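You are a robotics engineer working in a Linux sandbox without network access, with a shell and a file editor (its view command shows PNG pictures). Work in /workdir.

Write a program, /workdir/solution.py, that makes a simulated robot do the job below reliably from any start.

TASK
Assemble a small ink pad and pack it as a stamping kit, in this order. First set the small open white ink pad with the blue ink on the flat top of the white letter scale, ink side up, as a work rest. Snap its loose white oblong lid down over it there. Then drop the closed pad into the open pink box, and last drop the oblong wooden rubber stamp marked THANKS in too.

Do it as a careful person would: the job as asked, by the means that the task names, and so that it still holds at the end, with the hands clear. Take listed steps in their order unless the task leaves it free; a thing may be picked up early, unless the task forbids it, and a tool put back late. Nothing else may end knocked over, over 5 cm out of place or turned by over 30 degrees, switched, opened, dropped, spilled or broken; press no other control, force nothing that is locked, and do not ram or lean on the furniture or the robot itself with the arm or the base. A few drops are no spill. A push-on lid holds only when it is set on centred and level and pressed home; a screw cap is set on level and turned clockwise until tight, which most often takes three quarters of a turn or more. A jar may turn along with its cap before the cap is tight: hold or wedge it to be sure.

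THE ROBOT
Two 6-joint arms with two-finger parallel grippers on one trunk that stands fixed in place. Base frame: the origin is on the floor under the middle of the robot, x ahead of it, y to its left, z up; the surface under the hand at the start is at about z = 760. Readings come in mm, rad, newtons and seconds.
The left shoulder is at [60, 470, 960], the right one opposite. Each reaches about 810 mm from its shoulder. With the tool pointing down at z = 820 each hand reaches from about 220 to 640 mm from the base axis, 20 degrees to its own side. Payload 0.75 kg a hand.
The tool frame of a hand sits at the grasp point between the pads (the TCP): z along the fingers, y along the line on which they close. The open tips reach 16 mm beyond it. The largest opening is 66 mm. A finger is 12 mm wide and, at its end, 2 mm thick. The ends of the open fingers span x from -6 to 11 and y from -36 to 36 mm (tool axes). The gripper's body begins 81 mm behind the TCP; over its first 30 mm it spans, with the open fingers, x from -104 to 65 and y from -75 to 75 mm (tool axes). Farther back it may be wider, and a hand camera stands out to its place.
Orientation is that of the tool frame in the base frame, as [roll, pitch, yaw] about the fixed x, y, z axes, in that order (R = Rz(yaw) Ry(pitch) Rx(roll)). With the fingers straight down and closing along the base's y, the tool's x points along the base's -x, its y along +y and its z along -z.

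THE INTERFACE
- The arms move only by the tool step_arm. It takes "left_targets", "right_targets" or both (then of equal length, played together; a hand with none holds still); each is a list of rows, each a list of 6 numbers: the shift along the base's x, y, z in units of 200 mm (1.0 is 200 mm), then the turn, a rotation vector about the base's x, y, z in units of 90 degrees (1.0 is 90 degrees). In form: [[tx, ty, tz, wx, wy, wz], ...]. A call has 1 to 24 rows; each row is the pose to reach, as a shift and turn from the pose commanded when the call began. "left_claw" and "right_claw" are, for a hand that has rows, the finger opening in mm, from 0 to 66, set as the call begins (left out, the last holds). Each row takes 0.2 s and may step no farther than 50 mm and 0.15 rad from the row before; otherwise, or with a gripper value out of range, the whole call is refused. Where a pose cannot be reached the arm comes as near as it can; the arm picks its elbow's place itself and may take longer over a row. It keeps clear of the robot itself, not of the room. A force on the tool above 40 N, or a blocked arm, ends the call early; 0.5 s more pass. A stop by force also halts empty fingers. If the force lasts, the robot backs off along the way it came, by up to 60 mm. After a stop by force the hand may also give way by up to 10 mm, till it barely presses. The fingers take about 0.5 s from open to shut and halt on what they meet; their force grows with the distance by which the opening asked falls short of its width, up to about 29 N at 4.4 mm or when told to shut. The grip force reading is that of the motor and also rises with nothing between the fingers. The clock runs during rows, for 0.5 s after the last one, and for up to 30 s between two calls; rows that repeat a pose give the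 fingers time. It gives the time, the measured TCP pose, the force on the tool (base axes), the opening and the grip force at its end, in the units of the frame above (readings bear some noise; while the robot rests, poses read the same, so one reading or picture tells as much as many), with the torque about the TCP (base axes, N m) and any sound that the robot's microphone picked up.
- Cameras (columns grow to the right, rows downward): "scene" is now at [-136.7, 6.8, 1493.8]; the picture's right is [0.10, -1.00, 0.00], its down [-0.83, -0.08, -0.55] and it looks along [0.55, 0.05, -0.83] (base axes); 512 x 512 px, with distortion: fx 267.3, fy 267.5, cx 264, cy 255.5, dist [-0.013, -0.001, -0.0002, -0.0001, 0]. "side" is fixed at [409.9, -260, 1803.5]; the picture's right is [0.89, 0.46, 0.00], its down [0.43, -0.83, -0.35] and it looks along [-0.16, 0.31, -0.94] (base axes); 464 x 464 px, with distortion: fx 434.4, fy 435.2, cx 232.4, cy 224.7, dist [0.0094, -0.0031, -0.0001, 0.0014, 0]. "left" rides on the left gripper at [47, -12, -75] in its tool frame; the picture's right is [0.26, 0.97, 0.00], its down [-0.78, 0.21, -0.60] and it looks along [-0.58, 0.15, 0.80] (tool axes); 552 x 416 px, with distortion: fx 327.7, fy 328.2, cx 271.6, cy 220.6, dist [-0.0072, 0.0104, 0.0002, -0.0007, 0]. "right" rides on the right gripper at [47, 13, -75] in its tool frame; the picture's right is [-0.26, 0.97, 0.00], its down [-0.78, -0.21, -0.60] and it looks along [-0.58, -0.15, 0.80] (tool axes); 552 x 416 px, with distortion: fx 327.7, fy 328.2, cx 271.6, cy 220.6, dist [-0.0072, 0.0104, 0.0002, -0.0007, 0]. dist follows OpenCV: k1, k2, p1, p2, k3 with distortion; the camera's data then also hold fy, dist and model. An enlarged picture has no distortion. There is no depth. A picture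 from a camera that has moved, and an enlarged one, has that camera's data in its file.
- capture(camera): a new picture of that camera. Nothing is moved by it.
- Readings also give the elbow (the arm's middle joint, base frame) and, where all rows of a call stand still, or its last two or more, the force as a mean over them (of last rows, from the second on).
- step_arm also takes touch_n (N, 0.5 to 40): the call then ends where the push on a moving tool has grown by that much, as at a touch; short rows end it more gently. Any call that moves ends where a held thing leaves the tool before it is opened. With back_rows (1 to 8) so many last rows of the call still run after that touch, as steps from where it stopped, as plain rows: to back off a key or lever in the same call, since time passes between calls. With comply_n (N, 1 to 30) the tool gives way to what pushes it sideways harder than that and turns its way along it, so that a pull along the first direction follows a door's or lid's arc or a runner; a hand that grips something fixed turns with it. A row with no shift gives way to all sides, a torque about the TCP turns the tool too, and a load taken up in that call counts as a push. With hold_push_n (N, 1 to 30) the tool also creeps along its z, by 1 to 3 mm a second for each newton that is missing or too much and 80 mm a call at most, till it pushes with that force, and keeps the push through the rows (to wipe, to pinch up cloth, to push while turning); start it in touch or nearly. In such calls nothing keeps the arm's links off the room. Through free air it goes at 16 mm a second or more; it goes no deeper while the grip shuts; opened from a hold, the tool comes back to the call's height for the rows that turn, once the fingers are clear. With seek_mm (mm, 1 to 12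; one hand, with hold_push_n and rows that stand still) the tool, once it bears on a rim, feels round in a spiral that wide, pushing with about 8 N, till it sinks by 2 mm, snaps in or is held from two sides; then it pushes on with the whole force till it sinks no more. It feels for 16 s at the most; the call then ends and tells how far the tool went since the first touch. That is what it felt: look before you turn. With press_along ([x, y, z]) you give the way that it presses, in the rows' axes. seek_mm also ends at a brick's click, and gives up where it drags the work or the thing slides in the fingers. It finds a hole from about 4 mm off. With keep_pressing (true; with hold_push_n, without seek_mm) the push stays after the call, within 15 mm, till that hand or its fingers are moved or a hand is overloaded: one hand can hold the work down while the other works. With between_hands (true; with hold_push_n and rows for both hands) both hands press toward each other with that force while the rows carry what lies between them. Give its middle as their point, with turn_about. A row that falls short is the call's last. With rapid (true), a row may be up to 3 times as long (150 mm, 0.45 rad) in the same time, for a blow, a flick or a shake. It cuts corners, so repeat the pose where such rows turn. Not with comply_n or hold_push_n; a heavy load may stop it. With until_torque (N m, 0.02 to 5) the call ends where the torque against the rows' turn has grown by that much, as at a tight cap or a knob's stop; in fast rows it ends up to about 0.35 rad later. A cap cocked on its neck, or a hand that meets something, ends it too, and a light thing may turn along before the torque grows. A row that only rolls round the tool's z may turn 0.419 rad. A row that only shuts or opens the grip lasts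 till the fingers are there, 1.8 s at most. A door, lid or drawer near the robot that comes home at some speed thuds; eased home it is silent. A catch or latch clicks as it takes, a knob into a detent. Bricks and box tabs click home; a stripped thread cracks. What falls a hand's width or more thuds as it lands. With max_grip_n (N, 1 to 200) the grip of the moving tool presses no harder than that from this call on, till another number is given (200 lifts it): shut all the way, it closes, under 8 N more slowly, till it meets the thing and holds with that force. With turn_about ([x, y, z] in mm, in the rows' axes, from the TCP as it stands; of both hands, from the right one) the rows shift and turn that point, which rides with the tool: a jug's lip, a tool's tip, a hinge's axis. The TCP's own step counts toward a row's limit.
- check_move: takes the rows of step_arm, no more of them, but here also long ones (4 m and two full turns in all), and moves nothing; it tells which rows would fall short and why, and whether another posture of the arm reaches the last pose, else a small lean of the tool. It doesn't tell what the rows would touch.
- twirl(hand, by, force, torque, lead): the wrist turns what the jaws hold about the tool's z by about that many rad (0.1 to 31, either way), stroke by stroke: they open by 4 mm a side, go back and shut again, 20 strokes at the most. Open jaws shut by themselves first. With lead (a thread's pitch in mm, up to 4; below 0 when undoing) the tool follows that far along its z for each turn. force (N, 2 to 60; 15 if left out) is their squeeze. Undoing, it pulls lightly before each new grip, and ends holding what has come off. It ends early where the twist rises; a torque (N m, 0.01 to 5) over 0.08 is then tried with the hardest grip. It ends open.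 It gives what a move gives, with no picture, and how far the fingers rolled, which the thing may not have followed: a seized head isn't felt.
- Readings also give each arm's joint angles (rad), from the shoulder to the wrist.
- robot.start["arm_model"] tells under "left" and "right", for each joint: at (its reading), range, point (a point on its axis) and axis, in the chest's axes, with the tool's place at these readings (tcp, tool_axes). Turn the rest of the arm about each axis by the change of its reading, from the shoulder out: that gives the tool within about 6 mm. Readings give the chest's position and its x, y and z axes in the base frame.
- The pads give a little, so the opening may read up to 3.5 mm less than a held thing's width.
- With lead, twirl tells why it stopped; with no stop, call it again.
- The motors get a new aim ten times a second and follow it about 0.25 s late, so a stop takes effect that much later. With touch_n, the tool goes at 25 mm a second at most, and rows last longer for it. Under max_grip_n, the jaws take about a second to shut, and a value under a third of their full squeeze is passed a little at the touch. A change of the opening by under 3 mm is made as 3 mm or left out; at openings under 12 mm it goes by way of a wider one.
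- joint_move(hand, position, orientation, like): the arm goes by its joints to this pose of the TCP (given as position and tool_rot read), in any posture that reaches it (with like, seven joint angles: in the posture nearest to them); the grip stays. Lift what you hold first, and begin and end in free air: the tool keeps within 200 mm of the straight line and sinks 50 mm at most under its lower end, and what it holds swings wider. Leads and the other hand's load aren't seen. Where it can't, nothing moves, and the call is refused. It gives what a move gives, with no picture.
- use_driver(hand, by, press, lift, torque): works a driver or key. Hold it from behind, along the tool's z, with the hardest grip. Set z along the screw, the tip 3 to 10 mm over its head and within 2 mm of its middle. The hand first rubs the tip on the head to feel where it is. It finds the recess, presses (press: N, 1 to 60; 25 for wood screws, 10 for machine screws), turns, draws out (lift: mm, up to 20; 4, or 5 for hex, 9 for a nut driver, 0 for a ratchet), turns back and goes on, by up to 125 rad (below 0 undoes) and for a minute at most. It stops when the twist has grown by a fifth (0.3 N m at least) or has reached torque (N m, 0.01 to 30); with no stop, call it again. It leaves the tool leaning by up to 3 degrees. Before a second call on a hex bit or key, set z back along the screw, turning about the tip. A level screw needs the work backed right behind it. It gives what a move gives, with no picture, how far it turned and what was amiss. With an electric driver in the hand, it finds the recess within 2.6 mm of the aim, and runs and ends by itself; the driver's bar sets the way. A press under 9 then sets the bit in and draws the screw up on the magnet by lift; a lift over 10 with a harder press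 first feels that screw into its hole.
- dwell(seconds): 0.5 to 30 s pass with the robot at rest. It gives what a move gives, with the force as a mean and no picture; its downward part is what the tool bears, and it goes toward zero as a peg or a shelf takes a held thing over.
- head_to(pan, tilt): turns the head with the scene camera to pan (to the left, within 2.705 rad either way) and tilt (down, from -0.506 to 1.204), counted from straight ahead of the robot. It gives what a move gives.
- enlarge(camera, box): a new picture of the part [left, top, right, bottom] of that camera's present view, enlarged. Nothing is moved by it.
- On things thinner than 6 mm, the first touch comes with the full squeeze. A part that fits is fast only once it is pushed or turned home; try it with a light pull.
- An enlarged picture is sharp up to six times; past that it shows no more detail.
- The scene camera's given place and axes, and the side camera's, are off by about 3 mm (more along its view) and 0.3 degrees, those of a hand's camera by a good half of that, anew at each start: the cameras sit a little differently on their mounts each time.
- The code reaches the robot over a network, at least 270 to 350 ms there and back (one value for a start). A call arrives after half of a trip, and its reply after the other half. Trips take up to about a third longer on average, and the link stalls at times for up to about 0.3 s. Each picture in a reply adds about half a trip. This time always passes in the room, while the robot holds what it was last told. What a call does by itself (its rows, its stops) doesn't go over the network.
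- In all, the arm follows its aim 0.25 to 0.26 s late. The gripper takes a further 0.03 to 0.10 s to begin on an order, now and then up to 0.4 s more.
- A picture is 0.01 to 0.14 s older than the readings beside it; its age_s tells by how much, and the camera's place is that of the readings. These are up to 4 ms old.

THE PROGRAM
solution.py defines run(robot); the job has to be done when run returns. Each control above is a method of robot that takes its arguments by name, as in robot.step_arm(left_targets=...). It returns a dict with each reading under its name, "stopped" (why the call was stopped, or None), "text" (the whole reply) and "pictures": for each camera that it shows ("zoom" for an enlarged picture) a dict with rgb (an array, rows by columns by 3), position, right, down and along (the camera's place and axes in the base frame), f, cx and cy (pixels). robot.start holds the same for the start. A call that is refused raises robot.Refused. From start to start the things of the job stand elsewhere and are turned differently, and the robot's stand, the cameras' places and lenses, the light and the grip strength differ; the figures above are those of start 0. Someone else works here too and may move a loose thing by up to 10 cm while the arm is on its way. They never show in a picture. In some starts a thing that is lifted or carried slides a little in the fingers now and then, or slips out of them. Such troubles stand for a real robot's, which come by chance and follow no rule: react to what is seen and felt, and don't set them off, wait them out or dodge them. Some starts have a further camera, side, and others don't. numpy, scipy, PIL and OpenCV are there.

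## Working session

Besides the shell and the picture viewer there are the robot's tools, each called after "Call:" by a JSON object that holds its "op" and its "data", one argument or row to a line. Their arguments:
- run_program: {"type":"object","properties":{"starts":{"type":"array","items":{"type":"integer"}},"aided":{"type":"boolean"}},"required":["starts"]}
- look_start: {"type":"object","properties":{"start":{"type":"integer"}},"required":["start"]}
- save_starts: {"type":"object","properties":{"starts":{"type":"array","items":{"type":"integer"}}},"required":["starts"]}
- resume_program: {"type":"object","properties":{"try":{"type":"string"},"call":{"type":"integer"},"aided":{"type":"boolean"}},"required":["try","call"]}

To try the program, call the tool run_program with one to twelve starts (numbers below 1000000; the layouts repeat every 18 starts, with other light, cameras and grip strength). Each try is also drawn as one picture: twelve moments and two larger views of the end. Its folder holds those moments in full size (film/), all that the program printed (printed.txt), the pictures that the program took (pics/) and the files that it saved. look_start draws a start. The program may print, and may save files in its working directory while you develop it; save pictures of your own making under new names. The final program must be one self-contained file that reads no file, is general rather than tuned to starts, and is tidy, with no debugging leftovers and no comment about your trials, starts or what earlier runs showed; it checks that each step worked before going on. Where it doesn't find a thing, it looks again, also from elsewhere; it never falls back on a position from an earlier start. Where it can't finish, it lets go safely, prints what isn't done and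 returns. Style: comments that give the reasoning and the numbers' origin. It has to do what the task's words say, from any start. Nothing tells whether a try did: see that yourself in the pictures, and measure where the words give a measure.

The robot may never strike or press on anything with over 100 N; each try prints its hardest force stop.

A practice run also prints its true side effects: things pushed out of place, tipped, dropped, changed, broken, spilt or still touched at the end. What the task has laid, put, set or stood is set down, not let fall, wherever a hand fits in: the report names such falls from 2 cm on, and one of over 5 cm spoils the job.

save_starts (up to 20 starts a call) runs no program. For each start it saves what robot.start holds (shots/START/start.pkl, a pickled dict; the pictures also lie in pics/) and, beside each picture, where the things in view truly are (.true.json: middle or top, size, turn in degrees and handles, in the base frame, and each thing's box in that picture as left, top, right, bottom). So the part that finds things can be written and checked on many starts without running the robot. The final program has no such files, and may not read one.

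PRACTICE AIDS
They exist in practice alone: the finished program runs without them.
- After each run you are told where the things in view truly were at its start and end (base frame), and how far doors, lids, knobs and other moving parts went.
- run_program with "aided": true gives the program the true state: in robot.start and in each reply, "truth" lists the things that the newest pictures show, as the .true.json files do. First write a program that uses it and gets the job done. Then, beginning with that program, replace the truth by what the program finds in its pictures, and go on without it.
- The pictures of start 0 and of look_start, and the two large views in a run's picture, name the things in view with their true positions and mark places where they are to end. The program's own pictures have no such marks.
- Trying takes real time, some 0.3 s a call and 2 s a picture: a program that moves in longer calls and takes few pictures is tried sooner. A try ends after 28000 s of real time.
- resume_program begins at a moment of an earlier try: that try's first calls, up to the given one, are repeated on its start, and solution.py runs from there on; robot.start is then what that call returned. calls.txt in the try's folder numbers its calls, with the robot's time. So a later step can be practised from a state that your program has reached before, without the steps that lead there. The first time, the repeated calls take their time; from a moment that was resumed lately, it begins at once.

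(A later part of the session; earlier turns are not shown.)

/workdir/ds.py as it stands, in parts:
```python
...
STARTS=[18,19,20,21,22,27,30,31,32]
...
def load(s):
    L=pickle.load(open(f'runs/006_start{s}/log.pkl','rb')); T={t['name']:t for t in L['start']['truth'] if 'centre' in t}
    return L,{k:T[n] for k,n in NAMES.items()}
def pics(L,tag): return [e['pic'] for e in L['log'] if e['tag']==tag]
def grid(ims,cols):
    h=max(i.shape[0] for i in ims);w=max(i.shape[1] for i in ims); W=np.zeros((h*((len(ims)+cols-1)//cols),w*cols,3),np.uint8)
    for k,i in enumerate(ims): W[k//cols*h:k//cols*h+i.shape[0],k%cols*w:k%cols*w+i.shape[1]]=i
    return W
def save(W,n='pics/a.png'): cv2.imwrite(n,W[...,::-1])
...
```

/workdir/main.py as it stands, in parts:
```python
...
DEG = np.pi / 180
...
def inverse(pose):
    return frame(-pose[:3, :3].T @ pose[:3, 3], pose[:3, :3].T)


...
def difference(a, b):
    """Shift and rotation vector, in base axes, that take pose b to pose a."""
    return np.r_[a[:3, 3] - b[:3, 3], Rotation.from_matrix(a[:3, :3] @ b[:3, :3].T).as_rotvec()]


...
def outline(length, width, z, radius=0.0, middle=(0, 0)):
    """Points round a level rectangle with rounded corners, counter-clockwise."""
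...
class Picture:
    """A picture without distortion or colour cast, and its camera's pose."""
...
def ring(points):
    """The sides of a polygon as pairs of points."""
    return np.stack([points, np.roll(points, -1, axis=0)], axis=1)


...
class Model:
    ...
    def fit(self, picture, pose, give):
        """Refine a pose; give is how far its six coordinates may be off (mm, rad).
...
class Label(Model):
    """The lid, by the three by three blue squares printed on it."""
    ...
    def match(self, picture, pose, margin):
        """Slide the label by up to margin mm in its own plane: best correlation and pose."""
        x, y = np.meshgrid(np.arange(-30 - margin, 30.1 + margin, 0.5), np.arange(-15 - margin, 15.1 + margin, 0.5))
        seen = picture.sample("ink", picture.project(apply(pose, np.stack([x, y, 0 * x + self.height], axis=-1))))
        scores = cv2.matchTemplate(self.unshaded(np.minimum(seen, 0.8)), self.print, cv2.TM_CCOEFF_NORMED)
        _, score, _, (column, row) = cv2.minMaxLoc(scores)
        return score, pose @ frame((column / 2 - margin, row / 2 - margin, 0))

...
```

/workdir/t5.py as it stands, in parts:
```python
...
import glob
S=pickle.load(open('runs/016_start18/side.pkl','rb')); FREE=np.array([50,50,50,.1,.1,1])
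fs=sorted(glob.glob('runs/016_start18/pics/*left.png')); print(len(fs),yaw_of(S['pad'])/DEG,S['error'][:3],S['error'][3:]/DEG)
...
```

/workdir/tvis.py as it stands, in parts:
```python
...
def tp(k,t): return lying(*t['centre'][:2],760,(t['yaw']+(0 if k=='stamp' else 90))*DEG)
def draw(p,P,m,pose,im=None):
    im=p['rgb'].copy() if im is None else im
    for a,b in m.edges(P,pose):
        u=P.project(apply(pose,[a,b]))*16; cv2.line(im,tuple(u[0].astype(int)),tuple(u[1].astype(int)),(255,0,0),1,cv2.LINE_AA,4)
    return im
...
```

View /workdir/pics/a.png

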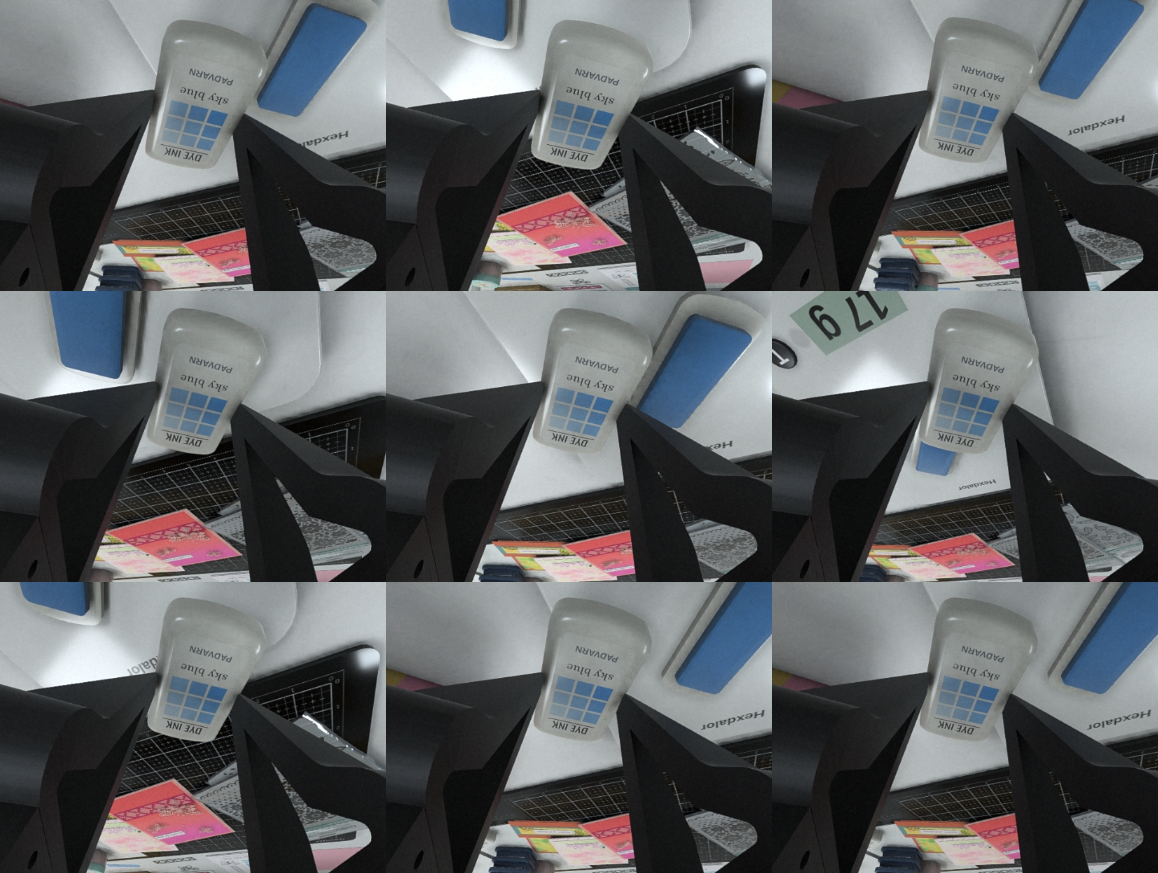

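```bash
cd /workdir && export OMP_NUM_THREADS=1
cat > t6.py <<'EOF'
from tvis import *
S=pickle.load(open('runs/016_start18/side.pkl','rb')); FREE=np.array([50,50,50,.1,.1,1])
for o in S['out']:
    g=o['pose']@S['grip']; m=Label(); g=m.match(o['P'],g,5)[1]; p,sh=m.fit(o['P'],g,FREE); d=inverse(S['grip'])@inverse(o['pose'])@p
    print(o['off'],d[:3,3],Rotation.from_matrix(d[:3,:3]).as_rotvec()/DEG,round(sh,2))
class Rim(Model):
    colour,contrast,spacing,slack,reach,enough="pink",0.03,3.0,0.8,15.0,0.2
    def edges(s,picture,pose): return ring(outline(W,W,97)[::-1])
ims=[]
for W in (127,):
 for s in STARTS:
    L,T=load(s); p=pics(L,'hbox')[-1]; P=Picture(p); m=Rim()
    f,sh=m.fit(P,tp('box',T['box']),np.array([50,50,50,.1,.1,1])); d=difference(f,tp('box',T['box']))
    print(W,s,d[:3],d[3:]/DEG,round(sh,2)); ims.append(cv2.resize(draw(p,P,m,f),None,fx=.7,fy=.7))
save(grid(ims,3))
EOF
python3 t6.py; grep -n "tile" dev.py runs/006_start18/*.py 2>/dev/null | head; python3 -c "
from ds import *
L,T=load(18)
for p in pics(L,'tile')+pics(L,'wide')+pics(L,'pad'): print(p['f'],p['cx'],p['cy'],p['rgb'].shape)"
```

```text
(20, 55, 45) [ 0.1 -0.  -0. ] [-0.1 -0.2 -0. ] 1.0
(20, -55, 45) [ 0.   0.  -5.6] [0.2 1.2 0.1] 1.0
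(25, 60, 60) [ 0.   0.  -5.6] [0.1 1.1 0.1] 1.0
(25, -60, 60) [-0.2  0.  -8.8] [0.2 3.1 0.2] 1.0
(15, 50, 30) [ 9.  -0.  -9.3] [-0.3  0.  -0.6] 0.8
(15, -50, 30) [-0.2  0.  -8.9] [0.2 3.1 0.1] 1.0
(-80, 0, 45) [ 9.  -0.  -9.3] [-0.3 -0.1 -0.6] 0.78
(30, 70, 45) [  8.7  -0.  -11.4] [-0.3  1.7 -0.5] 0.8
(30, -70, 45) [ 1.4 -3.2 -5.3] [-11.1 -13.7  -5.5] 0.43
127 18 [ 7.6 -8.2 -2. ] [-2.  -0.9  1. ] 0.76
127 19 [ 2.5 -3.1  1.5] [-0.  -0.2 -4.6] 0.74
127 20 [ -7.6 -12.7  -1. ] [-1.2  2.2 -0.5] 0.7
127 21 [-16.9  -5.8   2.4] [ 0.6  4.5 -4.2] 0.61
127 22 [-5.4  6.5  1.7] [ 2.3  1.4 -3.6] 0.64
127 27 [3.2 1.8 1.2] [-0.2 -0.8 -1.3] 0.77
127 30 [ 2.4 -8.2  0.2] [-1.9 -0.3 -1. ] 0.7
127 31 [-9.4  1.2  2.6] [ 0.3  1.9 -3.5] 0.59
127 32 [ 9.8  8.9 -3.1] [ 0.5 -3.4 -0. ] 0.64
runs/006_start18/solution.py:10:    for y in (-330,0,330): d.zoom('scene',(400,y,770),c['f']*0.3,'tile',c)
845.7 -53.5 266.5 (512, 512, 3)
850.2 257.6 268.5 (512, 512, 3)
845.7 568.6 270.1 (512, 512, 3)
238.1 264.0 255.5 (512, 512, 3)
1399.4 983.0 205.4 (512, 512, 3)
```

View /workdir/pics/a.png

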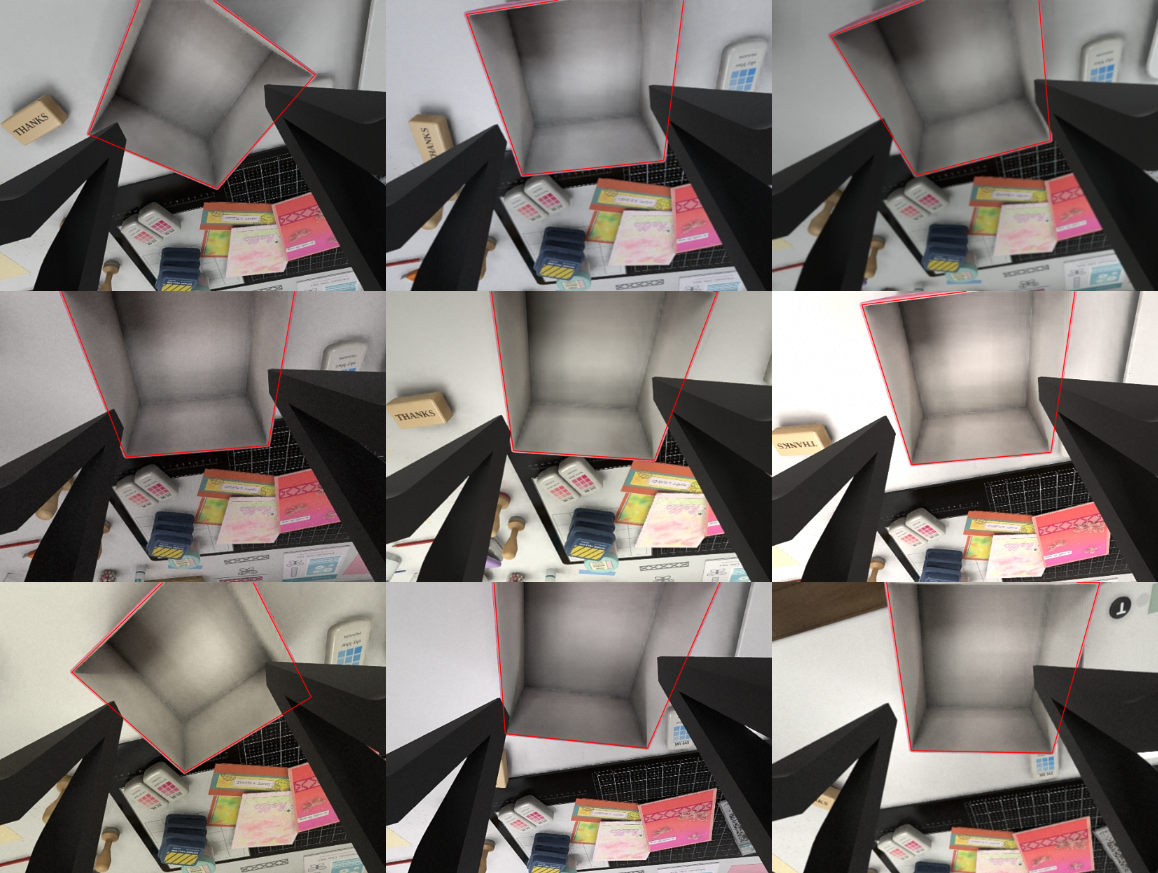

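```bash
cd /workdir && export OMP_NUM_THREADS=1 && python3 -c "
from tvis import *
S=pickle.load(open('runs/016_start18/side.pkl','rb')); print(S['grip'])
" ; cat runs/016_start18/calls.txt | tail -32 | cut -c1-150; grep -n "grip\|INHAND" -A3 runs/011_start18/printed.txt | tail -22 | cut -c1-220; ls runs/016_start18/pics | tail -40 | grep png
```

```text
[[-1.   0.  -0.2  2.9]
 [ 0.   1.   0.  -0.2]
 [ 0.2  0.  -1.  16.8]
 [ 0.   0.   0.   1. ]]
61 95.7 s step_arm
62 96.0 s capture
63 97.7 s dwell
64 100.0 s step_arm
65 100.4 s capture
66 101.0 s enlarge
67 103.6 s step_arm
68 104.0 s capture
69 104.6 s enlarge
70 107.3 s step_arm
71 107.7 s capture
72 108.2 s enlarge
73 111.5 s step_arm
74 111.9 s capture
75 112.5 s enlarge
76 115.4 s step_arm
77 115.7 s capture
78 116.4 s enlarge
79 118.9 s step_arm
80 119.2 s capture
81 119.8 s enlarge
82 123.3 s step_arm
83 123.6 s capture
84 124.2 s enlarge
85 128.2 s step_arm
86 128.6 s capture
87 129.2 s enlarge
88 132.1 s step_arm
89 132.5 s capture
90 133.1 s enlarge
91 133.6 s capture
92 134.5 s capture
15-  move 1 [-0.4  0.5  0.1] [ 0.06 -0.01 -0.  ] [-2.3, -0.7, -10.0]
16-[[-1.    0.    0.    2.46]
17- [ 0.    1.    0.   -0.14]
--
21:INHAND [ 0.01  0.   -0.02] [-0.06 -0.01 -0.02]
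22-{'name': 'blue dye ink pad', 'centre': [387.0, 165.0, 808.0], 'size': [39.0, 67.0, 13.0], 'yaw': -131.0, 'tilt': 2, 'foot_top_z': [800.0, 816.0]}
23-  move 1 [-0.44 -0.29  0.4 ] [-0.08 -0.08  0.31] [2.9, -2.2, 5.0]
24-  move 1 [-1.04  1.01 -0.6 ] [ 0.11  0.28 -0.15] [-2.7, 0.7, 4.5]
--
28:INHAND [ 0.01  0.   -0.03] [-0.    0.06  0.01]
29-{'name': 'blue dye ink pad', 'centre': [390.0, 165.0, 785.0], 'size': [39.0, 67.0, 13.0], 'yaw': -130.0, 'tilt': 1, 'foot_top_z': [778.0, 793.0]}
30-  move 1 [-0.8  0.2 -0.8] [0.15 0.17 0.11] [0.4, 0.5, -8.9]
31-look [390.69 169.06 778.  ] -41.8 err [-0.73  3.45 -0.22] [-2.66  0.28  0.05]
--
43:grip 37.8 33.2
44-  move 1 [-1.1  0.9 -1.9] [ 0.16  0.04 -0.31] [3.2, -3.0, -8.0]
45-[[-0.98  0.   -0.2   2.86]
46- [ 0.    1.    0.   -0.16]
--
50:INHAND [ 0.01 -0.   -0.01] [-0.01 -0.03 -0.01]
51-  move 2 [0.76 0.53 0.29] [ 0.17 -0.01  0.05] [-8.9, 10.6, 2.2]
52-{'name': 'blue dye pad lid', 'centre': [392.0, 167.0, 802.0], 'size': [39.0, 68.0, 12.0], 'yaw': -130.0, 'tilt': 0, 'foot_top_z': [796.0, 809.0]}
081_left.png
082_zoom.png
085_left.png
086_zoom.png
089_left.png
090_zoom.png
092_left.png
093_zoom.png
096_left.png
097_zoom.png
099_left.png
100_zoom.png
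103_left.png
104_zoom.png
106_left.png
107_zoom.png
110_left.png
111_zoom.png
112_left.png
113_left.png
```

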